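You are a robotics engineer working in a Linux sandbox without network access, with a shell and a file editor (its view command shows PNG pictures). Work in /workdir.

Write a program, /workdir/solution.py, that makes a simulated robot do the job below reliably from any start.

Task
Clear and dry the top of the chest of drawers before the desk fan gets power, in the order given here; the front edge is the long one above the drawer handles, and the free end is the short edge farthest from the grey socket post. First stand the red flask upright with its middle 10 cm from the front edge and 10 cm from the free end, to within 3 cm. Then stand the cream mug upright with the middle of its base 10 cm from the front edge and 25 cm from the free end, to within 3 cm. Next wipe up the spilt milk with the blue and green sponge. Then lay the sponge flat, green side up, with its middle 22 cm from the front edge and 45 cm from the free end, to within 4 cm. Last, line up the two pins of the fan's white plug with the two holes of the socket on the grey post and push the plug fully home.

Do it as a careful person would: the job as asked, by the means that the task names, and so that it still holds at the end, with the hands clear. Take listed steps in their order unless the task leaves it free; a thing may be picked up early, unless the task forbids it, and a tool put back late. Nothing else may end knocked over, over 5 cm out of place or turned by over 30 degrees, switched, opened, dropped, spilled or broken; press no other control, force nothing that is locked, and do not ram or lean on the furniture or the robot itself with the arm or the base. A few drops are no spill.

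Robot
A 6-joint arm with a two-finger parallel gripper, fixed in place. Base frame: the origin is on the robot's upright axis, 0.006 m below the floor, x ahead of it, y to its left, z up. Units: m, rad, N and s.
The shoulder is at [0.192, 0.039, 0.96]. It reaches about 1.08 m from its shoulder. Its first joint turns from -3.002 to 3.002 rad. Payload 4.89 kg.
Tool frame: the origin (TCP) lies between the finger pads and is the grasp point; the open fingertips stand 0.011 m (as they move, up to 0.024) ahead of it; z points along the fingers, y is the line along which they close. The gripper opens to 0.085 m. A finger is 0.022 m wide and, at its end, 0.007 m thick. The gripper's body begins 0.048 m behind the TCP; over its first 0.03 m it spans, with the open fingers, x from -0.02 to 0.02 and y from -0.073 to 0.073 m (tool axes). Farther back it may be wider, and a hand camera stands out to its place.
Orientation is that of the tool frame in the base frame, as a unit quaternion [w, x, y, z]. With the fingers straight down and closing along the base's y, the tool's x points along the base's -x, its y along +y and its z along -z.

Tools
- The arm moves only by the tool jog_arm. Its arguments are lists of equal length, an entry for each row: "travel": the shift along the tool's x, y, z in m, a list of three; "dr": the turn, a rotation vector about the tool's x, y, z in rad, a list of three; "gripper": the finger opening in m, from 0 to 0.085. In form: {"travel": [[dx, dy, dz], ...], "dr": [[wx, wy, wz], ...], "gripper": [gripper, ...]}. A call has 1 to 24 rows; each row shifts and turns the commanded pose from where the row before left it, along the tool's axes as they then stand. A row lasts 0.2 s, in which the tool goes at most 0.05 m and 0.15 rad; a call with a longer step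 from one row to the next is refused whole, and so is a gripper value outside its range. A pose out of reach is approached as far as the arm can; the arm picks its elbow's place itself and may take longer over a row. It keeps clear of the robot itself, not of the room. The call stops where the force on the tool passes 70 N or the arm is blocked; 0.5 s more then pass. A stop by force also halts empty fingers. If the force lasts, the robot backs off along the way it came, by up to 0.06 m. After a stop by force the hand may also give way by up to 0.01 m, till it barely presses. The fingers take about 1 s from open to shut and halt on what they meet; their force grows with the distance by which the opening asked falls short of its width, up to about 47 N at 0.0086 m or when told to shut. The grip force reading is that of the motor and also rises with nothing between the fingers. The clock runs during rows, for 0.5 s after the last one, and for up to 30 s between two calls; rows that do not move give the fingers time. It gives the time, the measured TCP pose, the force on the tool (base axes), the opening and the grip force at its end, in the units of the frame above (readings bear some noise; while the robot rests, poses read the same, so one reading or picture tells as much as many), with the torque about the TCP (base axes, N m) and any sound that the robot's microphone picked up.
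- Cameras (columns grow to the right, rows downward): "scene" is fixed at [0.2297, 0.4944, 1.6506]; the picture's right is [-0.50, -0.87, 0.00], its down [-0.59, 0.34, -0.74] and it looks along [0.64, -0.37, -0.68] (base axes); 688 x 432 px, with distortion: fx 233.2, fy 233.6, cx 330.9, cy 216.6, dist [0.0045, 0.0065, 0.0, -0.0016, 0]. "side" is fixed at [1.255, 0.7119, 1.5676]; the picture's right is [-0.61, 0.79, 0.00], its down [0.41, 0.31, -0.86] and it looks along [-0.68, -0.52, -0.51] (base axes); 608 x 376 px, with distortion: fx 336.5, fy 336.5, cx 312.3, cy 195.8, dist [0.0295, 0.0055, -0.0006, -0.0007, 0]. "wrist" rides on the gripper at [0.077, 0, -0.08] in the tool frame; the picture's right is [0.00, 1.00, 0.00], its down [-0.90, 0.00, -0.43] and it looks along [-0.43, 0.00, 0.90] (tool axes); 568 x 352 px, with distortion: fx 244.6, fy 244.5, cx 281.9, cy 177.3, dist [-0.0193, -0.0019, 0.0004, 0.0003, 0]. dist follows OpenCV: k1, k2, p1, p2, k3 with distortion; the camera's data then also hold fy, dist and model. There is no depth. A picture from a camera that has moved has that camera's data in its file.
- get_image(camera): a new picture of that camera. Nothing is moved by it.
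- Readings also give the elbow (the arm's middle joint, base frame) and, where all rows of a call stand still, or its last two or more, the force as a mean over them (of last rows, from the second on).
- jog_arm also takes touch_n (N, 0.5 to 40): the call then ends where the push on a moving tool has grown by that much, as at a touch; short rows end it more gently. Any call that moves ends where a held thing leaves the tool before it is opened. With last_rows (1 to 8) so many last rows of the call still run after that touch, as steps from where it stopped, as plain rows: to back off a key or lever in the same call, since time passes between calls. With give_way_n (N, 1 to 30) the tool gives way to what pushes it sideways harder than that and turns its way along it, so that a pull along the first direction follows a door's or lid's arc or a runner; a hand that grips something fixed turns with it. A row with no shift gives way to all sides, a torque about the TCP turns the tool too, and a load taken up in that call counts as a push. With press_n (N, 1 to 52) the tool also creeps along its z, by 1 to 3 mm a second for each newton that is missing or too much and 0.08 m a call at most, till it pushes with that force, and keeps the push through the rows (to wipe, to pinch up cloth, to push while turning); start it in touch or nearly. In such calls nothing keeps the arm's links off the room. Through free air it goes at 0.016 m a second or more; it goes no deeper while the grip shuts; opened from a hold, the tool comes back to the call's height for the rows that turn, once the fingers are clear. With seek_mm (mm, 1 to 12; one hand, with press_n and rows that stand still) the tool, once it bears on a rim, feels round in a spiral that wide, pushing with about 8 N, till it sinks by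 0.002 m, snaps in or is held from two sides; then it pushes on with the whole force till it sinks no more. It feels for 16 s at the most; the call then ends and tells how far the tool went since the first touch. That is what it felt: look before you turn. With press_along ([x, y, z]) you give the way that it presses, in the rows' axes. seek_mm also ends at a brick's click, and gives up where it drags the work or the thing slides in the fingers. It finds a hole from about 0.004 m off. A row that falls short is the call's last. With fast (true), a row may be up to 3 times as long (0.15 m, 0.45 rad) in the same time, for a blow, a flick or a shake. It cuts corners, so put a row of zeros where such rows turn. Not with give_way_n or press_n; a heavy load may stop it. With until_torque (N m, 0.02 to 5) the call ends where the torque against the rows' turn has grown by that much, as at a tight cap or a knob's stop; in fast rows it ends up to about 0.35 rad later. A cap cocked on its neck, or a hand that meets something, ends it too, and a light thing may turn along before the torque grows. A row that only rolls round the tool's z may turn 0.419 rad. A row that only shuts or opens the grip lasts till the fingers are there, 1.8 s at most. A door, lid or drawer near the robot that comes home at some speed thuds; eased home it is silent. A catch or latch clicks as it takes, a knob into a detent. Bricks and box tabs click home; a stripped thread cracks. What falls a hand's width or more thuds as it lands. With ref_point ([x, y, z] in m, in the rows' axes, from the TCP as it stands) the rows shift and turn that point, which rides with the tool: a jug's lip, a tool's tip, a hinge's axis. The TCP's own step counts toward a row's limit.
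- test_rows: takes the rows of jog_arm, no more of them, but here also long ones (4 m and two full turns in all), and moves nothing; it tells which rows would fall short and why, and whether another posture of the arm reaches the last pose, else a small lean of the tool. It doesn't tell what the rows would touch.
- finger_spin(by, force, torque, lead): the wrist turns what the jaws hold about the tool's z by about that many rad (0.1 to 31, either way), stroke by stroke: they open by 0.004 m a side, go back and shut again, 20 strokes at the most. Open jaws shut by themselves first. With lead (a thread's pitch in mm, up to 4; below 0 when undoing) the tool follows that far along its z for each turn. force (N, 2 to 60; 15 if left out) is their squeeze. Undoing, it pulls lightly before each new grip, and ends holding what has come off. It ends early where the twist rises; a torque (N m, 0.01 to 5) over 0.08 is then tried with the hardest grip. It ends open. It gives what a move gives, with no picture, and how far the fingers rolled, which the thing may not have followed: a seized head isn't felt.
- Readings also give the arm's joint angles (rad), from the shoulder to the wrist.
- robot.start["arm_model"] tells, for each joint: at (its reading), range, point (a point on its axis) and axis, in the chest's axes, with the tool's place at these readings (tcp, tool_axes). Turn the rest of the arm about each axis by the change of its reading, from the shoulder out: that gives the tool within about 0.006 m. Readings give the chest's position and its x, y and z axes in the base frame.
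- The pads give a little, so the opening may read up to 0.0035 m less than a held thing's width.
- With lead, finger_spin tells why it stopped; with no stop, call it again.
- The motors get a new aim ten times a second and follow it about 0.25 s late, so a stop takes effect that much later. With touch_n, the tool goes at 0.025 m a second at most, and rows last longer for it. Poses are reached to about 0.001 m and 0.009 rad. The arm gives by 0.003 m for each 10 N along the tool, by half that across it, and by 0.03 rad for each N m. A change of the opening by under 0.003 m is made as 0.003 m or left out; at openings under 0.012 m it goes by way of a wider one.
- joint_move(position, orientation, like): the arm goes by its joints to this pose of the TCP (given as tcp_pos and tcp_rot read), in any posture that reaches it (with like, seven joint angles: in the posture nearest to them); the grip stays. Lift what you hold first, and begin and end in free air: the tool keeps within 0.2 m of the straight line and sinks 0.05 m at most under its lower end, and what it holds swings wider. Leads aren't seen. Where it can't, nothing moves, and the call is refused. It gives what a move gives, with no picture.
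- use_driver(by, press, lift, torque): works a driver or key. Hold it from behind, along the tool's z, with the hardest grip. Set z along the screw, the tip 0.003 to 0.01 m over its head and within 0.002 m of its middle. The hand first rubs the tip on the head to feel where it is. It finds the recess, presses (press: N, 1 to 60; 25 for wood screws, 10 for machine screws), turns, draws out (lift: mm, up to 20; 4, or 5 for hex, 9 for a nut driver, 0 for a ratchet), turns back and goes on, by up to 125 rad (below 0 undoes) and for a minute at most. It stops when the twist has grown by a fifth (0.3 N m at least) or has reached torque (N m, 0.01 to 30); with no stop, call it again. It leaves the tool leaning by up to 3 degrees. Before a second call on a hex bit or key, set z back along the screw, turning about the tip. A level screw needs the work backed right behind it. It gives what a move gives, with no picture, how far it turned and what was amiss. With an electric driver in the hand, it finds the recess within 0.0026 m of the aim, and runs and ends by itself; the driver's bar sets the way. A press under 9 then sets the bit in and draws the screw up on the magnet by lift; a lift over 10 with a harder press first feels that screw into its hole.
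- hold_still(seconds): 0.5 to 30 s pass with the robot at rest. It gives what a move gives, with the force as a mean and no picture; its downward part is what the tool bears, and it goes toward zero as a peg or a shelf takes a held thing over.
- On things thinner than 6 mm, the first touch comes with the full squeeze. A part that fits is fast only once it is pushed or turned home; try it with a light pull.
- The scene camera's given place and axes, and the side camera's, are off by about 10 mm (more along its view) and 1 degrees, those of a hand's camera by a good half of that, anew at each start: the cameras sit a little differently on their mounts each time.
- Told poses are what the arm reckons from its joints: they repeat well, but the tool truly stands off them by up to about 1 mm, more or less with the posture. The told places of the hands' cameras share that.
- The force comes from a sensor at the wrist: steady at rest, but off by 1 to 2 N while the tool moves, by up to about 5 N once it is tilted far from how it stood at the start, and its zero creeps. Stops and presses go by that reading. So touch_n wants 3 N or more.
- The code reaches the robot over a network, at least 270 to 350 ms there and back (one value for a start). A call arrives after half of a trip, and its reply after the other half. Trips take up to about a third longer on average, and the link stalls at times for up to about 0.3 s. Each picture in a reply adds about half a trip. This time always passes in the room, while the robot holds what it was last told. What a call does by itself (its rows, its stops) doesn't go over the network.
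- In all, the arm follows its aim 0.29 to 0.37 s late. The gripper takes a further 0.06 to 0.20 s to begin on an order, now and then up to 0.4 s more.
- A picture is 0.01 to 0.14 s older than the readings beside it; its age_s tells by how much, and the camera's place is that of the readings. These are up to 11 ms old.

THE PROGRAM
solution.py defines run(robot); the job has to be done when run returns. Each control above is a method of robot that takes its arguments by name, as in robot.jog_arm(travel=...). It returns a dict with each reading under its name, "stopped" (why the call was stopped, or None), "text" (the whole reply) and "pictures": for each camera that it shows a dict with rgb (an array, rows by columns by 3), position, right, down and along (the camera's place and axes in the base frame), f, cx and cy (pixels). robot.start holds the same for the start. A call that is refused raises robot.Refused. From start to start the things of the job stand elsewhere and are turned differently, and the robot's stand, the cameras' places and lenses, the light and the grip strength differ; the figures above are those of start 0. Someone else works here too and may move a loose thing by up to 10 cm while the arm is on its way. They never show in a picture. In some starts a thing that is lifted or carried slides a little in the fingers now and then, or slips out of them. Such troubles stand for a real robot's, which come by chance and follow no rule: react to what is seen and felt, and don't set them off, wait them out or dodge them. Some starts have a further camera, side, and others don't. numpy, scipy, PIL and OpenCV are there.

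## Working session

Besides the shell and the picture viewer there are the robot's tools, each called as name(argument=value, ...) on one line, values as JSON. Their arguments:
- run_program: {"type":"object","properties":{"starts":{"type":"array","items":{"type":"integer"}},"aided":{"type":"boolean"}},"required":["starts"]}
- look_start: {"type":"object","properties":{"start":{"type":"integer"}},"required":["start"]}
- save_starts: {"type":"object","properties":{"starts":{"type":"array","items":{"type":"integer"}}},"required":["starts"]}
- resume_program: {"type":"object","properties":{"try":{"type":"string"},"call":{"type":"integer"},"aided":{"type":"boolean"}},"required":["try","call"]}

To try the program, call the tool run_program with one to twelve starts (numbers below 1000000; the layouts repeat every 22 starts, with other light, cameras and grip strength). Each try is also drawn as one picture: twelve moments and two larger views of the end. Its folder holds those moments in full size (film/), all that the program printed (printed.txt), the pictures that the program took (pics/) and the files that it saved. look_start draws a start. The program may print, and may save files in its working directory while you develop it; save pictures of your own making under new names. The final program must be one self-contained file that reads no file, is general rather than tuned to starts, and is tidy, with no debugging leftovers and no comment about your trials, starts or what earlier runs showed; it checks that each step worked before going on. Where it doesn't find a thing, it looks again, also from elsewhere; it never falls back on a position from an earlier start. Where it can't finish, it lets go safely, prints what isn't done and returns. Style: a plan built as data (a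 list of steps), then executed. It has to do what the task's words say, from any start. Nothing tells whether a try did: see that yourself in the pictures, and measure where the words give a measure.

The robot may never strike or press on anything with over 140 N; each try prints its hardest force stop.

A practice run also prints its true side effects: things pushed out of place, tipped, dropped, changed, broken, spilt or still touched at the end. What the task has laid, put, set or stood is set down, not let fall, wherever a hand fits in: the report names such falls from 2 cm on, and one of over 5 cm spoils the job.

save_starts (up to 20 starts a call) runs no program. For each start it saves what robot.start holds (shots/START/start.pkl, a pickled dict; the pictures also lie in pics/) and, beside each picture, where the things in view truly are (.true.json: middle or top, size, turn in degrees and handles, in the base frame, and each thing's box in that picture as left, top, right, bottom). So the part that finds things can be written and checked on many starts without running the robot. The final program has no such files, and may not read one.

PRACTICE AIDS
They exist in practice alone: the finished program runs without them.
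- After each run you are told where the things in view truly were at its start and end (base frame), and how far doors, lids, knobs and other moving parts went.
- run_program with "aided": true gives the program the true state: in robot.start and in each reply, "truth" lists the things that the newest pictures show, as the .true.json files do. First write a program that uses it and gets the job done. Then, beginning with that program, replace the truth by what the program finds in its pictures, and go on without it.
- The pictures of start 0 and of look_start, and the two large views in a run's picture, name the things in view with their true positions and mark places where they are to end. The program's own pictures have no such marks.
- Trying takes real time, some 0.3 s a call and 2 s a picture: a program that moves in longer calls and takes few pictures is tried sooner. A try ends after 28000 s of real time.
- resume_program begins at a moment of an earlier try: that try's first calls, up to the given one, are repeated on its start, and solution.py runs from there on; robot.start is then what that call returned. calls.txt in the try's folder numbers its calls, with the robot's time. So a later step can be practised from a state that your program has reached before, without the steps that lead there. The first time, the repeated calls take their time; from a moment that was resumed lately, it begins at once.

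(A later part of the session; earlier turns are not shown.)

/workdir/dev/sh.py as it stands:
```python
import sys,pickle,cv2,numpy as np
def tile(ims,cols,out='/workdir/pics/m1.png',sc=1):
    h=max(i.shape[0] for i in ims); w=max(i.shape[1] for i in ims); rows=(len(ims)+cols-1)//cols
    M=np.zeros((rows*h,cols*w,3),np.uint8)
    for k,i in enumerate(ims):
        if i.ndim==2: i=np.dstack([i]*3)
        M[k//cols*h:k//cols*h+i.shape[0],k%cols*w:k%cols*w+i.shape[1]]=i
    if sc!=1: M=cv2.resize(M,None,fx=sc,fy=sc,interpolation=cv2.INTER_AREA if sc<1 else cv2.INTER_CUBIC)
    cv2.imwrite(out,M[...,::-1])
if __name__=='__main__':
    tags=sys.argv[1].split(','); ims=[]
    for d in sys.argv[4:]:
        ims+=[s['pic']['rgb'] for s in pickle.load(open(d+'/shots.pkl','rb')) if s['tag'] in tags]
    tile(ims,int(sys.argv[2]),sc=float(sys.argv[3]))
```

run_program(starts=[208,230,301,413,527,642,755,868,979,1093,1204,1317])

```text
start 208: the program ran to its end; ended at 493 s after 219 calls; force stops 0; side effects: none; picture: runs/032_start208/film.png
truly, at the start (base frame, m): vacuum flask middle [0.541, 0.157, 1.045], turned 122.0 degrees; chest top top [0.676, -0.049, 0.919], turned -92.0 degrees; mug middle [0.478, -0.216, 0.966], turned 178.0 degrees; sponge middle [0.681, 0.0, 0.935]; desk fan plug middle [0.512, -0.462, 0.94], turned 106.0 degrees; socket middle [0.501, -0.507, 1.049], turned 178.0 degrees; desk fan cord middle [0.59, -0.407, 0.944]; desk fan vanes middle [0.781, -0.303, 1.184], turned to -0.0 degrees (shut 0.0, open 180.0)
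truly, at the end (base frame, m): vacuum flask middle [0.548, 0.294, 1.045], turned 121.0 degrees; chest top top [0.676, -0.049, 0.919], turned -92.0 degrees; mug middle [0.527, 0.137, 0.966], turned -151.0 degrees; sponge middle [0.657, -0.059, 0.935]; desk fan plug middle [0.501, -0.494, 1.049], turned 179.0 degrees; socket middle [0.501, -0.507, 1.049], turned 178.0 degrees; desk fan cord middle [0.56, -0.405, 0.96]; desk fan middle [0.742, -0.316, 1.118], turned 108.0 degrees; desk fan vanes middle [0.781, -0.303, 1.184], turned to -0.0 degrees (shut 0.0, open 180.0)
truly, parts that move: desk fan vanes turns from 0 (shut) to 180 (open) degrees: -0 at the start, -0 to -0 on the way, -0 at the end; spray bottle trigger turns from 0 (shut) to 20 (open) degrees: -0 at the start, -0 to -0 on the way, -0 at the end; desk fan speed dial turns from 0 (shut) to 120 (open) degrees: 0 at the start, 0 to 0 on the way, 0 at the end; top chest drawer slides from 0 (shut) to 381 (open) mm: -0 at the start, -0 to -0 on the way, -0 at the end; second chest drawer slides from 0 (shut) to 381 (open) mm: 0 at the start, 0 to 0 on the way, 0 at the end
All done.

start 230: the program ran to its end; ended at 580 s after 262 calls; force stops 0; side effects: none; picture: runs/032_start230/film.png
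truly, at the start (base frame, m): vacuum flask middle [0.271, 0.493, 1.053], turned 167.0 degrees; chest top top [0.512, 0.444, 0.926], turned -47.0 degrees; mug middle [0.49, 0.186, 0.974], turned -137.0 degrees; sponge middle [0.482, 0.482, 0.942]; desk fan plug middle [0.689, 0.036, 0.948], turned 151.0 degrees; socket middle [0.713, -0.004, 1.056], turned -137.0 degrees; flask cup middle [0.271, 0.493, 1.158], turned 167.0 degrees
truly, at the end (base frame, m): vacuum flask middle [0.184, 0.598, 1.053], turned 167.0 degrees; mug middle [0.28, 0.47, 0.974], turned -107.0 degrees; sponge middle [0.509, 0.423, 0.942]; desk fan plug middle [0.704, 0.006, 1.056], turned -137.0 degrees; socket middle [0.713, -0.004, 1.056], turned -137.0 degrees; desk fan cord middle [0.681, 0.11, 0.968]; desk fan middle [0.748, 0.302, 1.126], turned 153.0 degrees; desk fan vanes middle [0.766, 0.339, 1.191], turned to -0.0 degrees (shut 0.0, open 180.0); desk fan speed dial middle [0.779, 0.364, 0.973], turned to 0.0 degrees (shut 0.0, open 120.0)
truly, parts that move: desk fan vanes turns from 0 (shut) to 180 (open) degrees: -0 at the start, -0 to -0 on the way, -0 at the end; spray bottle trigger turns from 0 (shut) to 20 (open) degrees: -0 at the start, -0 to -0 on the way, -0 at the end; desk fan speed dial turns from 0 (shut) to 120 (open) degrees: 0 at the start, 0 to 0 on the way, 0 at the end; top chest drawer slides from 0 (shut) to 381 (open) mm: -0 at the start, -0 to -0 on the way, -0 at the end; second chest drawer slides from 0 (shut) to 381 (open) mm: 0 at the start, 0 to 0 on the way, 0 at the end
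Setback in trying to plug in the fan: the fingers met something on their way to the plug
Setback in trying to plug in the fan: the fingers met something on their way to the plug
All done.

start 301: the program ran to its end; ended at 496 s after 212 calls; force stops 0; side effects: none; picture: runs/032_start301/film.png
truly, at the start (base frame, m): vacuum flask middle [0.518, 0.111, 1.04], turned 121.0 degrees; chest top top [0.651, -0.068, 0.914], turned -94.0 degrees; mug middle [0.64, -0.086, 0.961], turned 176.0 degrees; sponge middle [0.767, 0.035, 0.93]; desk fan plug middle [0.446, -0.442, 0.935], turned 117.0 degrees; socket middle [0.46, -0.52, 1.044], turned 176.0 degrees
truly, at the end (base frame, m): vacuum flask middle [0.535, 0.275, 1.04], turned 151.0 degrees; chest top top [0.651, -0.068, 0.914], turned -94.0 degrees; mug middle [0.508, 0.121, 0.961], turned -153.0 degrees; sponge middle [0.633, -0.08, 0.93]; desk fan plug middle [0.461, -0.507, 1.044], turned 176.0 degrees; socket middle [0.46, -0.52, 1.044], turned 176.0 degrees; desk fan cord middle [0.526, -0.419, 0.957]; desk fan middle [0.707, -0.337, 1.113], turned 106.0 degrees; desk fan vanes middle [0.747, -0.325, 1.179], turned to -0.0 degrees (shut 0.0, open 180.0); desk fan speed dial middle [0.775, -0.317, 0.961], turned to 0.0 degrees (shut 0.0, open 120.0)
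truly, parts that move: desk fan vanes turns from 0 (shut) to 180 (open) degrees: -0 at the start, -0 to -0 on the way, -0 at the end; spray bottle trigger turns from 0 (shut) to 20 (open) degrees: -0 at the start, -0 to -0 on the way, -0 at the end; desk fan speed dial turns from 0 (shut) to 120 (open) degrees: 0 at the start, 0 to 0 on the way, 0 at the end; top chest drawer slides from 0 (shut) to 381 (open) mm: -0 at the start, -0 to -0 on the way, -0 at the end; second chest drawer slides from 0 (shut) to 381 (open) mm: 0 at the start, 0 to 0 on the way, 0 at the end
All done.

start 413: the program ran to its end; ended at 435 s after 195 calls; force stops 0; side effects: none; picture: runs/032_start413/film.png
truly, at the start (base frame, m): vacuum flask middle [0.483, -0.018, 1.042], turned 75.0 degrees; chest top top [0.643, -0.118, 0.915], turned -94.0 degrees; mug middle [0.455, -0.278, 0.963], turned 176.0 degrees; sponge middle [0.715, -0.028, 0.931]; desk fan plug middle [0.397, -0.442, 0.937], turned 39.0 degrees; socket middle [0.445, -0.567, 1.045], turned 176.0 degrees; flask cup middle [0.483, -0.018, 1.147], turned 75.0 degrees; spray bottle trigger middle [0.765, 0.146, 1.14], turned to -0.0 degrees (shut 0.0, open 20.0)
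truly, at the end (base frame, m): vacuum flask middle [0.53, 0.232, 1.042], turned 105.0 degrees; chest top top [0.643, -0.118, 0.915], turned -94.0 degrees; mug middle [0.503, 0.075, 0.963], turned -155.0 degrees; sponge middle [0.624, -0.126, 0.931]; desk fan plug middle [0.446, -0.553, 1.045], turned 176.0 degrees; socket middle [0.445, -0.567, 1.045], turned 176.0 degrees; desk fan cord middle [0.522, -0.48, 0.937]; desk fan middle [0.695, -0.388, 1.115], turned 106.0 degrees; desk fan vanes middle [0.735, -0.376, 1.18], turned to -0.0 degrees (shut 0.0, open 180.0); desk fan speed dial middle [0.763, -0.369, 0.962], turned to 0.0 degrees (shut 0.0, open 120.0)
truly, parts that move: spray bottle trigger turns from 0 (shut) to 20 (open) degrees: -0 at the start, -0 to -0 on the way, -0 at the end; desk fan vanes turns from 0 (shut) to 180 (open) degrees: -0 at the start, -0 to -0 on the way, -0 at the end; desk fan speed dial turns from 0 (shut) to 120 (open) degrees: 0 at the start, 0 to 0 on the way, 0 at the end; top chest drawer slides from 0 (shut) to 381 (open) mm: -0 at the start, -0 to -0 on the way, -0 at the end; second chest drawer slides from 0 (shut) to 381 (open) mm: 0 at the start, 0 to 0 on the way, 0 at the end
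All done.

start 527: the program ran to its end; ended at 447 s after 195 calls; force stops 0; side effects: none; picture: runs/032_start527/film.png
truly, at the start (base frame, m): vacuum flask middle [0.501, 0.191, 1.044], turned 85.0 degrees; chest top top [0.619, 0.021, 0.917], turned -83.0 degrees; mug middle [0.459, -0.169, 0.965], turned -173.0 degrees; sponge middle [0.647, 0.092, 0.933]; desk fan plug middle [0.486, -0.248, 0.939], turned 26.0 degrees; socket middle [0.513, -0.458, 1.047], turned -173.0 degrees; flask cup middle [0.501, 0.191, 1.149], turned 85.0 degrees
truly, at the end (base frame, m): vacuum flask middle [0.44, 0.343, 1.044], turned 115.0 degrees; chest top top [0.619, 0.021, 0.917], turned -83.0 degrees; mug middle [0.451, 0.178, 0.965], turned -113.0 degrees; sponge middle [0.603, 0.009, 0.933]; desk fan plug middle [0.511, -0.444, 1.047], turned -174.0 degrees; socket middle [0.513, -0.458, 1.047], turned -173.0 degrees; desk fan cord middle [0.577, -0.357, 0.943]; desk fan middle [0.723, -0.233, 1.117], turned 117.0 degrees; desk fan vanes middle [0.76, -0.214, 1.182], turned to -0.0 degrees (shut 0.0, open 180.0); desk fan speed dial middle [0.785, -0.201, 0.964], turned to 0.0 degrees (shut 0.0, open 120.0)
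truly, parts that move: desk fan vanes turns from 0 (shut) to 180 (open) degrees: -0 at the start, -0 to -0 on the way, -0 at the end; spray bottle trigger turns from 0 (shut) to 20 (open) degrees: -0 at the start, -0 to -0 on the way, -0 at the end; desk fan speed dial turns from 0 (shut) to 120 (open) degrees: 0 at the start, 0 to 0 on the way, 0 at the end; top chest drawer slides from 0 (shut) to 381 (open) mm: -0 at the start, -0 to -0 on the way, -0 at the end; second chest drawer slides from 0 (shut) to 381 (open) mm: 0 at the start, 0 to 0 on the way, 0 at the end
All done.

start 642: the program ran to its end; ended at 428 s after 193 calls; force stops 0; side effects: none; picture: runs/032_start642/film.png
truly, at the start (base frame, m): vacuum flask middle [0.492, 0.25, 1.051], turned -151.0 degrees; chest top top [0.623, -0.006, 0.924], turned -84.0 degrees; mug middle [0.467, -0.19, 0.972], turned -174.0 degrees; sponge middle [0.729, 0.077, 0.94]; desk fan plug middle [0.476, -0.404, 0.944], turned 10.0 degrees; socket middle [0.509, -0.483, 1.054], turned -174.0 degrees; desk fan vanes middle [0.76, -0.244, 1.189], turned to -0.0 degrees (shut 0.0, open 180.0)
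truly, at the end (base frame, m): vacuum flask middle [0.454, 0.319, 1.051], turned -151.0 degrees; chest top top [0.623, -0.006, 0.924], turned -84.0 degrees; mug middle [0.459, 0.153, 0.972], turned -114.0 degrees; sponge middle [0.604, -0.02, 0.94]; desk fan plug middle [0.507, -0.469, 1.054], turned -174.0 degrees; socket middle [0.509, -0.483, 1.054], turned -174.0 degrees; desk fan cord middle [0.565, -0.386, 0.944]; desk fan middle [0.723, -0.262, 1.124], turned 116.0 degrees; desk fan vanes middle [0.76, -0.244, 1.189], turned to -0.0 degrees (shut 0.0, open 180.0); desk fan speed dial middle [0.786, -0.231, 0.971], turned to 0.0 degrees (shut 0.0, open 120.0)
truly, parts that move: desk fan vanes turns from 0 (shut) to 180 (open) degrees: -0 at the start, -0 to -0 on the way, -0 at the end; spray bottle trigger turns from 0 (shut) to 20 (open) degrees: -0 at the start, -0 to -0 on the way, -0 at the end; desk fan speed dial turns from 0 (shut) to 120 (open) degrees: 0 at the start, 0 to 0 on the way, 0 at the end; top chest drawer slides from 0 (shut) to 381 (open) mm: -0 at the start, -0 to -0 on the way, -0 at the end; second chest drawer slides from 0 (shut) to 381 (open) mm: 0 at the start, 0 to 0 on the way, 0 at the end
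All done.

start 755: the program ran to its end; ended at 490 s after 208 calls; force stops 0; side effects: none; picture: runs/032_start755/film.png
truly, at the start (base frame, m): vacuum flask middle [0.657, 0.129, 1.048], turned -87.0 degrees; chest top top [0.71, -0.005, 0.921], turned -85.0 degrees; mug middle [0.569, -0.211, 0.969], turned -175.0 degrees; sponge middle [0.844, -0.006, 0.938]; desk fan plug middle [0.623, -0.395, 0.943], turned 174.0 degrees; socket middle [0.588, -0.48, 1.051], turned -175.0 degrees; desk fan cord middle [0.612, -0.285, 0.969]
truly, at the end (base frame, m): vacuum flask middle [0.543, 0.322, 1.048], turned -57.0 degrees; chest top top [0.71, -0.005, 0.921], turned -85.0 degrees; mug middle [0.545, 0.16, 0.969], turned -135.0 degrees; sponge middle [0.691, -0.017, 0.938]; desk fan plug middle [0.587, -0.466, 1.051], turned -175.0 degrees; socket middle [0.588, -0.48, 1.051], turned -175.0 degrees; desk fan cord middle [0.6, -0.341, 0.967]; desk fan middle [0.806, -0.262, 1.121], turned 115.0 degrees; desk fan vanes middle [0.844, -0.245, 1.186], turned to -0.0 degrees (shut 0.0, open 180.0); desk fan speed dial middle [0.87, -0.233, 0.969], turned to 0.0 degrees (shut 0.0, open 120.0)
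truly, parts that move: desk fan vanes turns from 0 (shut) to 180 (open) degrees: -0 at the start, -0 to -0 on the way, -0 at the end; spray bottle trigger turns from 0 (shut) to 20 (open) degrees: -0 at the start, -0 to -0 on the way, -0 at the end; desk fan speed dial turns from 0 (shut) to 120 (open) degrees: 0 at the start, 0 to 0 on the way, 0 at the end; top chest drawer slides from 0 (shut) to 381 (open) mm: -0 at the start, -0 to -0 on the way, -0 at the end; second chest drawer slides from 0 (shut) to 381 (open) mm: 0 at the start, 0 to 0 on the way, 0 at the end
Setback in trying to stand the mug at its spot: the mug has slipped in the fingers
All done.

start 868: the program ran to its end; ended at 594 s after 269 calls; force stops 0; side effects: none; picture: runs/032_start868/film.png
truly, at the start (base frame, m): vacuum flask middle [0.541, 0.157, 1.045], turned 122.0 degrees; chest top top [0.676, -0.049, 0.919], turned -92.0 degrees; mug middle [0.478, -0.215, 0.966], turned 178.0 degrees; sponge middle [0.681, 0.0, 0.935]; desk fan plug middle [0.512, -0.462, 0.94], turned 106.0 degrees; socket middle [0.501, -0.507, 1.048], turned 178.0 degrees; flask cup middle [0.541, 0.157, 1.15], turned 122.0 degrees; spray bottle trigger middle [0.785, 0.221, 1.144], turned to -0.0 degrees (shut 0.0, open 20.0)
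truly, at the end (base frame, m): vacuum flask middle [0.545, 0.294, 1.045], turned 122.0 degrees; chest top top [0.676, -0.049, 0.919], turned -92.0 degrees; mug middle [0.525, 0.137, 0.966], turned -152.0 degrees; sponge middle [0.656, -0.058, 0.935]; desk fan plug middle [0.502, -0.493, 1.049], turned 178.0 degrees; socket middle [0.501, -0.507, 1.048], turned 178.0 degrees; desk fan cord middle [0.561, -0.404, 0.96]; desk fan middle [0.742, -0.315, 1.118], turned 108.0 degrees; desk fan vanes middle [0.781, -0.302, 1.184], turned to -0.0 degrees (shut 0.0, open 180.0)
truly, parts that move: spray bottle trigger turns from 0 (shut) to 20 (open) degrees: -0 at the start, -0 to -0 on the way, -0 at the end; desk fan vanes turns from 0 (shut) to 180 (open) degrees: -0 at the start, -0 to -0 on the way, -0 at the end; desk fan speed dial turns from 0 (shut) to 120 (open) degrees: 0 at the start, 0 to 0 on the way, 0 at the end; top chest drawer slides from 0 (shut) to 381 (open) mm: -0 at the start, -0 to -0 on the way, -0 at the end; second chest drawer slides from 0 (shut) to 381 (open) mm: 0 at the start, 0 to 0 on the way, 0 at the end
Setback in trying to plug in the fan: the fingers met something on their way to the plug
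Setback in trying to plug in the fan: the fingers met something on their way to the plug
All done.

start 979: the program ran to its end; ended at 571 s after 248 calls; force stops 0; side effects: none; picture: runs/032_start979/film.png
truly, at the start (base frame, m): vacuum flask middle [0.485, 0.169, 1.043], turned 95.0 degrees; chest top top [0.643, -0.086, 0.917], turned -93.0 degrees; mug middle [0.44, -0.244, 0.964], turned 177.0 degrees; sponge middle [0.751, -0.07, 0.933]; desk fan plug middle [0.439, -0.358, 0.938], turned 13.0 degrees; socket middle [0.459, -0.541, 1.047], turned 177.0 degrees; flask cup middle [0.485, 0.169, 1.149], turned 95.0 degrees; spray bottle trigger middle [0.757, 0.182, 1.142], turned to -0.0 degrees (shut 0.0, open 20.0)
truly, at the end (base frame, m): vacuum flask middle [0.523, 0.259, 1.043], turned 95.0 degrees; chest top top [0.643, -0.086, 0.917], turned -93.0 degrees; mug middle [0.502, 0.098, 0.964], turned -134.0 degrees; sponge middle [0.624, -0.093, 0.933]; desk fan plug middle [0.46, -0.528, 1.047], turned 177.0 degrees; socket middle [0.459, -0.541, 1.047], turned 177.0 degrees; desk fan cord middle [0.534, -0.453, 0.939]; desk fan middle [0.704, -0.354, 1.116], turned 107.0 degrees; desk fan vanes middle [0.744, -0.342, 1.182], turned to -0.0 degrees (shut 0.0, open 180.0)
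truly, parts that move: spray bottle trigger turns from 0 (shut) to 20 (open) degrees: -0 at the start, -0 to -0 on the way, -0 at the end; desk fan vanes turns from 0 (shut) to 180 (open) degrees: -0 at the start, -0 to -0 on the way, -0 at the end; desk fan speed dial turns from 0 (shut) to 120 (open) degrees: 0 at the start, 0 to 0 on the way, 0 at the end; top chest drawer slides from 0 (shut) to 381 (open) mm: -0 at the start, -0 to -0 on the way, -0 at the end; second chest drawer slides from 0 (shut) to 381 (open) mm: 0 at the start, 0 to 0 on the way, 0 at the end
Setback in trying to stand the mug at its spot: the mug has slipped in the fingers
Setback in trying to stand the mug at its spot: the mug has slipped in the fingers
All done.

start 1093: the program ran to its end; ended at 669 s after 311 calls; force stops 0; side effects: none; picture: runs/032_start1093/film.png
truly, at the start (base frame, m): vacuum flask middle [0.517, 0.111, 1.05], turned 121.0 degrees; chest top top [0.651, -0.068, 0.924], turned -94.0 degrees; mug middle [0.64, -0.086, 0.971], turned 176.0 degrees; sponge middle [0.767, 0.035, 0.94]; desk fan plug middle [0.446, -0.442, 0.945], turned 117.0 degrees; socket middle [0.46, -0.52, 1.054], turned 176.0 degrees; flask cup middle [0.517, 0.111, 1.156], turned 121.0 degrees; desk fan cord middle [0.541, -0.401, 0.954]; desk fan vanes middle [0.747, -0.325, 1.189], turned to -0.0 degrees (shut 0.0, open 180.0)
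truly, at the end (base frame, m): vacuum flask middle [0.534, 0.277, 1.05], turned 151.0 degrees; chest top top [0.651, -0.068, 0.924], turned -94.0 degrees; mug middle [0.508, 0.122, 0.971], turned -154.0 degrees; sponge middle [0.633, -0.079, 0.94]; desk fan plug middle [0.461, -0.507, 1.054], turned 176.0 degrees; socket middle [0.46, -0.52, 1.054], turned 176.0 degrees; desk fan cord middle [0.526, -0.418, 0.967]; desk fan middle [0.707, -0.337, 1.123], turned 106.0 degrees; desk fan vanes middle [0.747, -0.325, 1.189], turned to -0.0 degrees (shut 0.0, open 180.0); desk fan speed dial middle [0.775, -0.317, 0.971], turned to 0.0 degrees (shut 0.0, open 120.0)
truly, parts that move: desk fan vanes turns from 0 (shut) to 180 (open) degrees: -0 at the start, -0 to -0 on the way, -0 at the end; spray bottle trigger turns from 0 (shut) to 20 (open) degrees: -0 at the start, -0 to -0 on the way, -0 at the end; desk fan speed dial turns from 0 (shut) to 120 (open) degrees: 0 at the start, 0 to 0 on the way, 0 at the end; top chest drawer slides from 0 (shut) to 381 (open) mm: -0 at the start, -0 to -0 on the way, -0 at the end; second chest drawer slides from 0 (shut) to 381 (open) mm: 0 at the start, 0 to 0 on the way, 0 at the end
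Setback in trying to plug in the fan: the plug can't be taken so that it fits the socket
All done.

start 1204: the program ran to its end; ended at 418 s after 186 calls; force stops 0; side effects: none; picture: runs/032_start1204/film.png
truly, at the start (base frame, m): vacuum flask middle [0.52, 0.184, 1.054], turned 56.0 degrees; chest top top [0.678, 0.038, 0.928], turned -85.0 degrees; mug middle [0.669, -0.012, 0.975], turned -175.0 degrees; sponge middle [0.663, 0.251, 0.944]; desk fan plug middle [0.506, -0.294, 0.946], turned -156.0 degrees; socket middle [0.56, -0.439, 1.058], turned -175.0 degrees; flask cup middle [0.52, 0.184, 1.16], turned 56.0 degrees
truly, at the end (base frame, m): vacuum flask middle [0.507, 0.364, 1.054], turned 86.0 degrees; chest top top [0.678, 0.038, 0.928], turned -85.0 degrees; mug middle [0.507, 0.203, 0.975], turned -145.0 degrees; sponge middle [0.659, 0.025, 0.944]; desk fan plug middle [0.559, -0.425, 1.058], turned -175.0 degrees; socket middle [0.56, -0.439, 1.058], turned -175.0 degrees; desk fan cord middle [0.597, -0.32, 0.989]; desk fan vanes middle [0.813, -0.201, 1.193], turned to -0.0 degrees (shut 0.0, open 180.0); desk fan middle [0.776, -0.219, 1.127], turned 115.0 degrees
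truly, parts that move: desk fan vanes turns from 0 (shut) to 180 (open) degrees: -0 at the start, -0 to -0 on the way, -0 at the end; spray bottle trigger turns from 0 (shut) to 20 (open) degrees: -0 at the start, -0 to -0 on the way, -0 at the end; desk fan speed dial turns from 0 (shut) to 120 (open) degrees: 0 at the start, 0 to 0 on the way, 0 at the end; top chest drawer slides from 0 (shut) to 381 (open) mm: -0 at the start, -0 to -0 on the way, -0 at the end; second chest drawer slides from 0 (shut) to 381 (open) mm: 0 at the start, 0 to 0 on the way, 0 at the end
All done.

start 1317: the program ran to its end; ended at 518 s after 223 calls; force stops 0; side effects: none; picture: runs/032_start1317/film.png
truly, at the start (base frame, m): vacuum flask middle [0.516, 0.079, 1.046], turned 56.0 degrees; chest top top [0.655, -0.149, 0.92], turned -97.0 degrees; mug middle [0.475, -0.312, 0.967], turned 173.0 degrees; sponge middle [0.783, -0.111, 0.936]; desk fan plug middle [0.469, -0.506, 0.941], turned -83.0 degrees; socket middle [0.44, -0.59, 1.05], turned 173.0 degrees; flask cup middle [0.516, 0.079, 1.152], turned 56.0 degrees; spray bottle trigger middle [0.787, 0.11, 1.145], turned to -0.0 degrees (shut 0.0, open 20.0); spray bottle middle [0.79, 0.074, 1.055], turned -87.0 degrees
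truly, at the end (base frame, m): vacuum flask middle [0.557, 0.207, 1.046], turned 86.0 degrees; chest top top [0.655, -0.149, 0.92], turned -97.0 degrees; mug middle [0.523, 0.048, 0.967], turned -156.0 degrees; sponge middle [0.636, -0.157, 0.936]; desk fan plug middle [0.442, -0.577, 1.05], turned 173.0 degrees; socket middle [0.44, -0.59, 1.05], turned 173.0 degrees; desk fan cord middle [0.53, -0.508, 0.95]; desk fan middle [0.697, -0.42, 1.119], turned 103.0 degrees; desk fan vanes middle [0.737, -0.411, 1.185], turned to -0.0 degrees (shut 0.0, open 180.0)
truly, parts that move: spray bottle trigger turns from 0 (shut) to 20 (open) degrees: -0 at the start, -0 to -0 on the way, -0 at the end; desk fan vanes turns from 0 (shut) to 180 (open) degrees: -0 at the start, -0 to -0 on the way, -0 at the end; desk fan speed dial turns from 0 (shut) to 120 (open) degrees: 0 at the start, 0 to 0 on the way, 0 at the end; top chest drawer slides from 0 (shut) to 381 (open) mm: -0 at the start, -0 to -0 on the way, -0 at the end; second chest drawer slides from 0 (shut) to 381 (open) mm: 0 at the start, 0 to 0 on the way, 0 at the end
All done.
```

```bash
cd /workdir && cat dev/meas.py; cat dev/milkview.py
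```

```text
import sys,numpy as np
# start topx topy yaw | flask | mug x y yaw | sponge | plug | socket
for l in sys.stdin:
    v=np.array(l.split(),float); a=np.radians(v[3]); A=np.array([[np.cos(a),np.sin(a)],[-np.sin(a),np.cos(a)]])
    loc=lambda p:(A@(p-v[1:3])+[.4405,.2375])*100
    m=np.radians(v[8]); mug=v[6:8]-.0195*np.array([np.cos(m),np.sin(m)])
    e=[np.linalg.norm(loc(p)-t) for p,t in((v[4:6],(10,10)),(mug,(25,10)),(v[9:11],(45,22)))]
    print(int(v[0]),'off by cm: flask %.1f mug %.1f sponge %.1f'%tuple(e),'plug-socket %.0f mm'%(1000*np.linalg.norm(v[11:13]-v[13:15])))
import sys,glob,json,cv2,numpy as np
from sh import tile
ims=[]
for d in sorted(glob.glob('/workdir/runs/%s_start*'%sys.argv[1])):
    c=[]
    for f in sorted(glob.glob(d+'/pics/*wrist.json')):
        j=json.load(open(f))
        if 1.19<j['position'][2]<1.25 and j['along'][2]<-.975: c.append(f)
    pair=[cv2.imread(f.replace('.json','.png'))[90:260,175:385,::-1] for f in (c[0],c[-1])]
    im=np.ascontiguousarray(np.vstack(pair)); cv2.putText(im,'%s n%d'%(d.split('start')[1],len(c)),(2,14),0,.5,(255,255,0),1); ims.append(im)
tile(ims,6)
```

```bash
cd /workdir/dev && python meas.py <<E
208 .676 -.049 -92 .548 .294 .527 .137 -151 .657 -.059 .501 -.494 .501 -.507
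230 .512 .444 -47 .184 .598 .28 .47 -107 .509 .423 .704 .006 .713 -.004
301 .651 -.068 -94 .535 .275 .508 .121 -153 .633 -.08 .461 -.507 .46 -.52
413 .643 -.118 -94 .53 .232 .503 .075 -155 .624 -.126 .446 -.553 .445 -.567
527 .619 .021 -83 .44 .343 .451 .178 -113 .603 .009 .511 -.444 .513 -.458
642 .623 -.006 -84 .454 .319 .459 .153 -114 .604 -.02 .507 -.469 .509 -.483
755 .71 -.005 -85 .543 .322 .545 .16 -135 .691 -.017 .587 -.466 .588 -.48
868 .676 -.049 -92 .545 .294 .525 .137 -152 .656 -.058 .502 -.493 .501 -.507
979 .643 -.086 -93 .523 .259 .502 .098 -134 .624 -.093 .46 -.528 .459 -.541
1093 .651 -.068 -94 .534 .277 .508 .122 -154 .633 -.079 .461 -.507 .46 -.52
1204 .678 .038 -85 .507 .364 .507 .203 -145 .659 .025 .559 -.425 .56 -.439
1317 .655 -.149 -97 .557 .207 .523 .048 -156 .636 -.157 .442 -.577 .44 -.59
E
python milkview.py 032; cat sh.py; ls -t /workdir/dev/*.png /tmp/*.png 2>/dev/null | head -3
```

```text
208 off by cm: flask 0.3 mug 0.1 sponge 0.2 plug-socket 13 mm
230 off by cm: flask 0.5 mug 0.4 sponge 0.4 plug-socket 13 mm
301 off by cm: flask 0.7 mug 0.2 sponge 0.4 plug-socket 13 mm
413 off by cm: flask 0.1 mug 0.2 sponge 0.1 plug-socket 14 mm
527 off by cm: flask 0.1 mug 0.3 sponge 0.0 plug-socket 14 mm
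642 off by cm: flask 0.3 mug 0.2 sponge 0.4 plug-socket 14 mm
755 off by cm: flask 0.0 mug 0.3 sponge 0.3 plug-socket 14 mm
868 off by cm: flask 0.6 mug 0.3 sponge 0.2 plug-socket 14 mm
979 off by cm: flask 0.2 mug 0.1 sponge 0.2 plug-socket 13 mm
1093 off by cm: flask 0.6 mug 0.2 sponge 0.3 plug-socket 13 mm
1204 off by cm: flask 0.5 mug 0.2 sponge 0.3 plug-socket 14 mm
1317 off by cm: flask 0.3 mug 0.1 sponge 0.1 plug-socket 13 mm
import sys,pickle,cv2,numpy as np
def tile(ims,cols,out='/workdir/pics/m1.png',sc=1):
    h=max(i.shape[0] for i in ims); w=max(i.shape[1] for i in ims); rows=(len(ims)+cols-1)//cols
    M=np.zeros((rows*h,cols*w,3),np.uint8)
    for k,i in enumerate(ims):
        if i.ndim==2: i=np.dstack([i]*3)
        M[k//cols*h:k//cols*h+i.shape[0],k%cols*w:k%cols*w+i.shape[1]]=i
    if sc!=1: M=cv2.resize(M,None,fx=sc,fy=sc,interpolation=cv2.INTER_AREA if sc<1 else cv2.INTER_CUBIC)
    cv2.imwrite(out,M[...,::-1])
if __name__=='__main__':
    tags=sys.argv[1].split(','); ims=[]
    for d in sys.argv[4:]:
        ims+=[s['pic']['rgb'] for s in pickle.load(open(d+'/shots.pkl','rb')) if s['tag'] in tags]
    tile(ims,int(sys.argv[2]),sc=float(sys.argv[3]))
```

View /workdir/pics/m1.png

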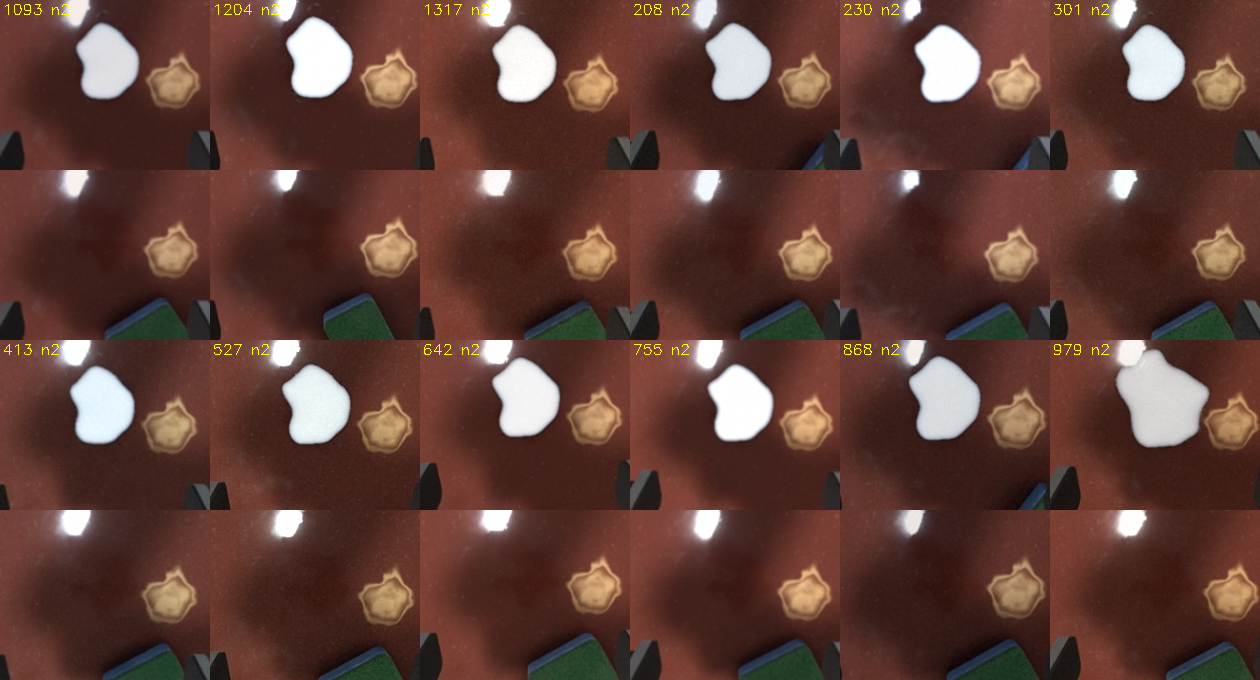

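View /workdir/runs/032_start1093/film.png

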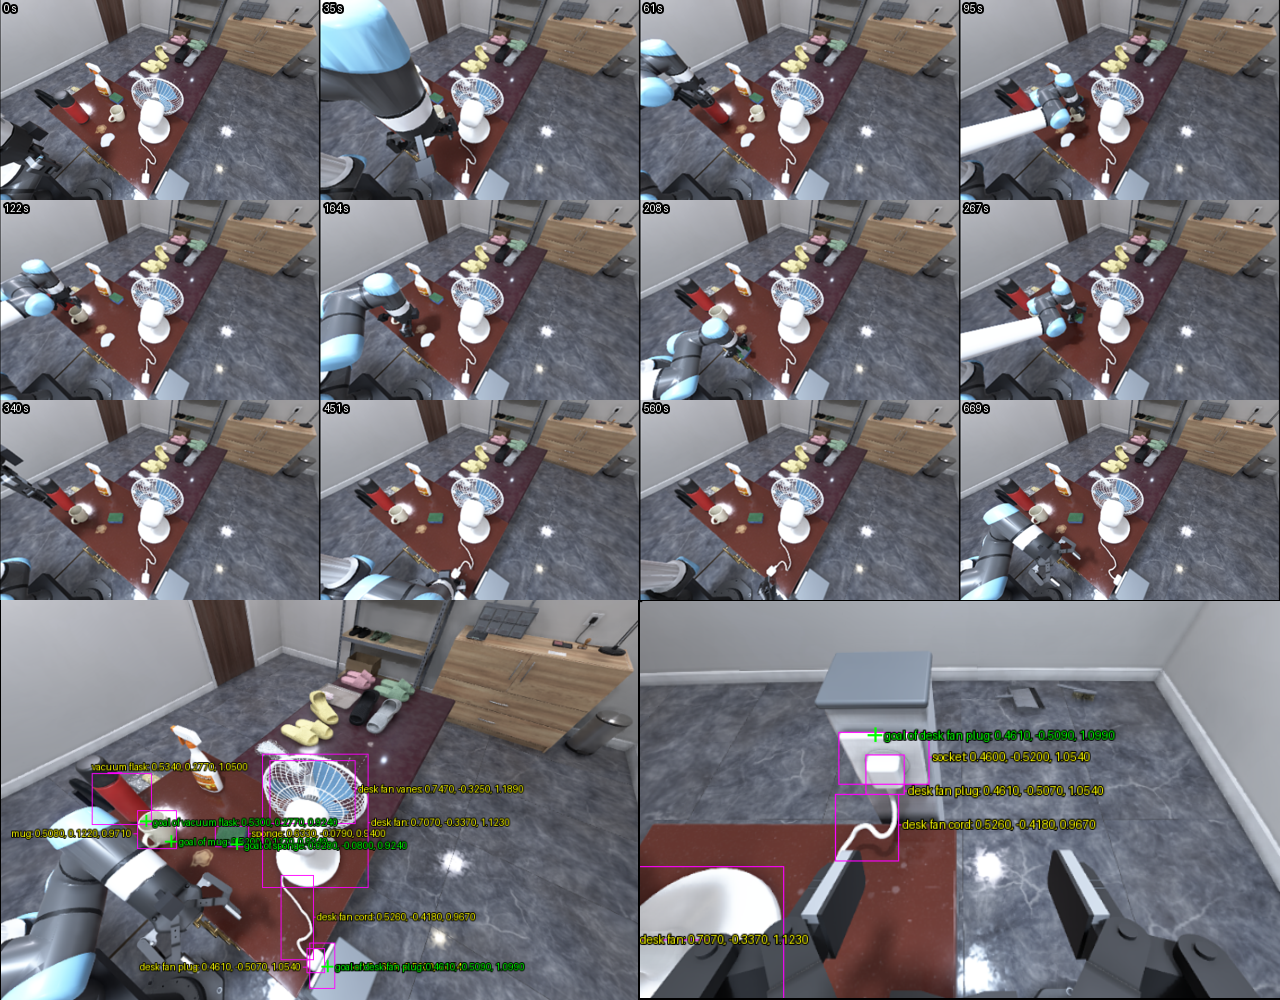

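```bash
cd /workdir/dev && ls ../runs/032_start979/pics | grep png | head -40 | tr '\n' ' '; python - <<E
import glob,cv2,numpy as np
from sh import tile
fs=sorted(glob.glob('/workdir/runs/032_start979/pics/*wrist.png'))[:16]
ims=[]
for f in fs:
    im=np.ascontiguousarray(cv2.imread(f)[...,::-1]); cv2.putText(im,f.split('/')[-1],(4,24),0,.8,(255,255,0),2); ims.append(im)
tile(ims,4,out='/workdir/pics/m2.png',sc=.62)
E
```

```text
000_scene.png 000_side.png 000_wrist.png 002_wrist.png 005_wrist.png 007_wrist.png 011_wrist.png 013_wrist.png 016_wrist.png 019_wrist.png 022_wrist.png 025_wrist.png 027_wrist.png 030_wrist.png 034_wrist.png 048_wrist.png 052_wrist.png 055_wrist.png 057_wrist.png 061_wrist.png 063_wrist.png 066_wrist.png 068_wrist.png 071_wrist.png 073_wrist.png 076_wrist.png 078_wrist.png 081_wrist.png 083_wrist.png 086_wrist.png 088_wrist.png 090_wrist.png 093_wrist.png 095_wrist.png 098_wrist.png 107_wrist.png 109_wrist.png 120_wrist.png 122_wrist.png 137_wrist.png 
```

View /workdir/pics/m2.png

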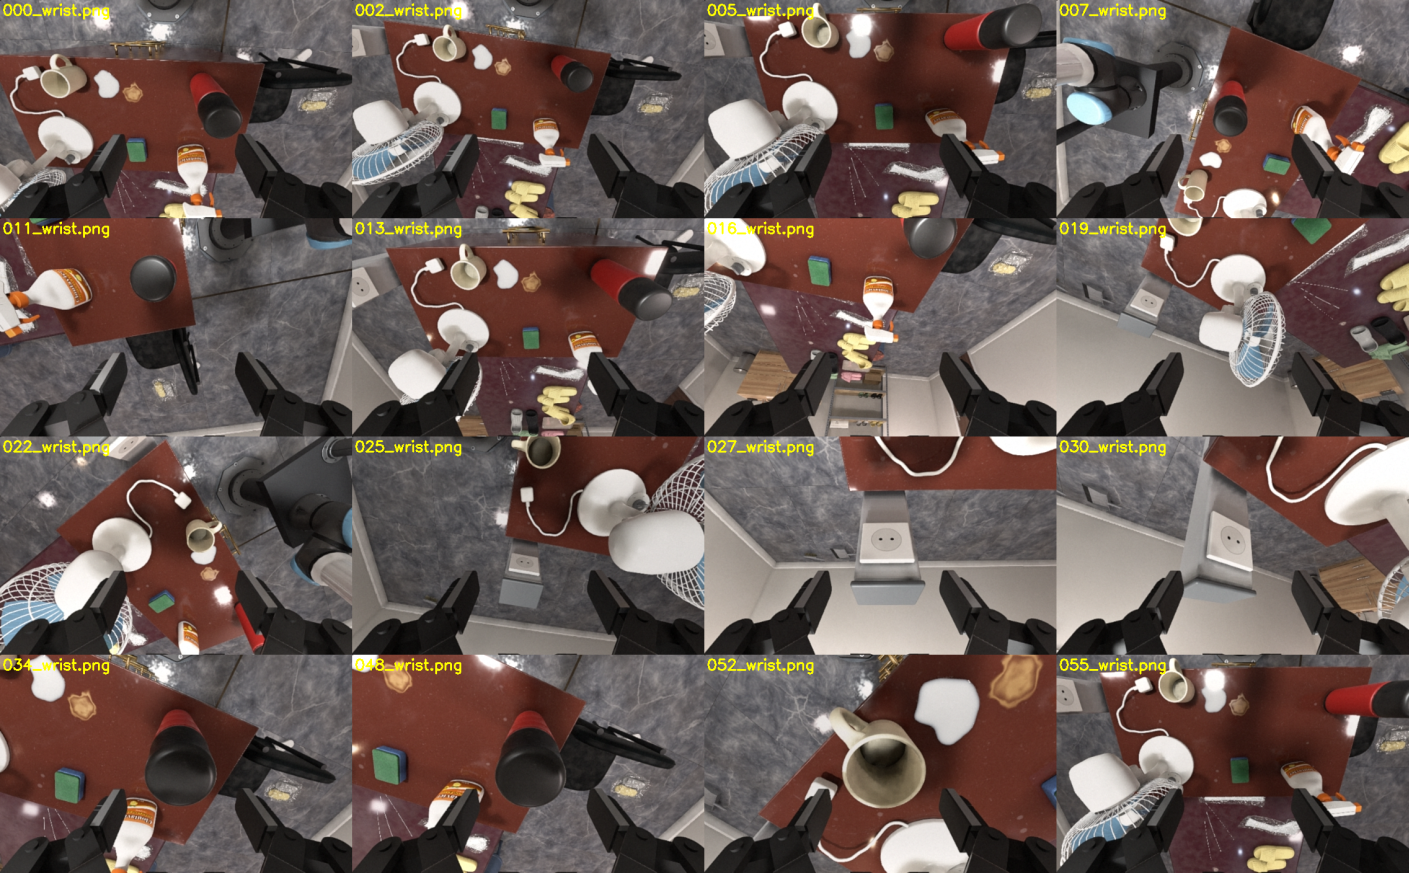

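```bash
cd /workdir/dev && python - <<E
import glob,cv2,numpy as np
from sh import tile
fs=sorted(glob.glob('/workdir/runs/032_start979/pics/*wrist.png'))[16:44]
ims=[]
for f in fs:
    im=np.ascontiguousarray(cv2.imread(f)[...,::-1]); cv2.putText(im,f.split('/')[-1][:3],(4,30),0,1.1,(255,255,0),2); ims.append(im)
tile(ims,5,out='/workdir/pics/m2.png',sc=.55)
E
sed -n 50,140p ../runs/032_start979/calls.txt | cut -c1-110
```

```text
50 116.7 s jog_arm
51 117.1 s get_image
52 122.6 s jog_arm
53 122.9 s get_image
54 128.3 s jog_arm
55 128.7 s get_image
56 133.0 s jog_arm
57 133.3 s get_image
58 137.3 s jog_arm
59 137.7 s get_image
60 142.1 s jog_arm
61 142.4 s get_image
62 148.2 s jog_arm
63 148.6 s get_image
64 153.0 s jog_arm
65 153.4 s get_image
66 156.2 s jog_arm
67 156.6 s get_image
68 160.0 s jog_arm
69 160.3 s get_image
70 165.7 s jog_arm
71 166.2 s get_image
72 171.6 s jog_arm
73 171.9 s get_image
74 176.2 s jog_arm
75 176.5 s get_image
76 178.1 s jog_arm
77 182.2 s jog_arm
78 184.7 s jog_arm
79 186.5 s jog_arm
80 190.3 s jog_arm
81 191.7 s jog_arm
82 193.9 s jog_arm
83 194.3 s get_image
84 196.2 s jog_arm
85 196.6 s get_image
86 198.3 s jog_arm
87 202.3 s jog_arm
88 204.9 s jog_arm
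89 206.8 s jog_arm
90 210.2 s jog_arm
91 212.2 s jog_arm
92 213.8 s jog_arm
93 216.0 s jog_arm
94 216.4 s get_image
95 218.0 s jog_arm
96 218.5 s get_image
97 220.2 s jog_arm
98 224.2 s jog_arm
99 226.6 s jog_arm
100 228.4 s jog_arm
101 232.0 s jog_arm
102 235.7 s jog_arm
103 239.3 s jog_arm
104 242.9 s jog_arm
105 244.3 s jog_arm
106 246.9 s jog_arm
107 248.4 s jog_arm
108 250.6 s jog_arm
109 250.9 s get_image
110 255.0 s jog_arm
111 255.3 s get_image
112 259.7 s jog_arm
113 260.1 s get_image
114 265.9 s jog_arm
115 266.3 s get_image
116 270.7 s jog_arm
117 271.0 s get_image
118 273.9 s jog_arm
119 274.2 s get_image
120 277.6 s jog_arm
121 277.9 s get_image
122 283.4 s jog_arm
123 283.7 s get_image
124 289.2 s jog_arm
125 289.5 s get_image
126 294.1 s jog_arm
127 294.5 s get_image
128 297.1 s jog_arm
129 297.5 s get_image
130 300.3 s jog_arm
131 300.7 s get_image
132 304.4 s jog_arm
133 304.9 s get_image
134 306.6 s jog_arm
135 310.6 s jog_arm
136 312.9 s jog_arm
137 314.7 s jog_arm
138 315.1 s get_image
139 319.1 s jog_arm
140 319.5 s get_image
```

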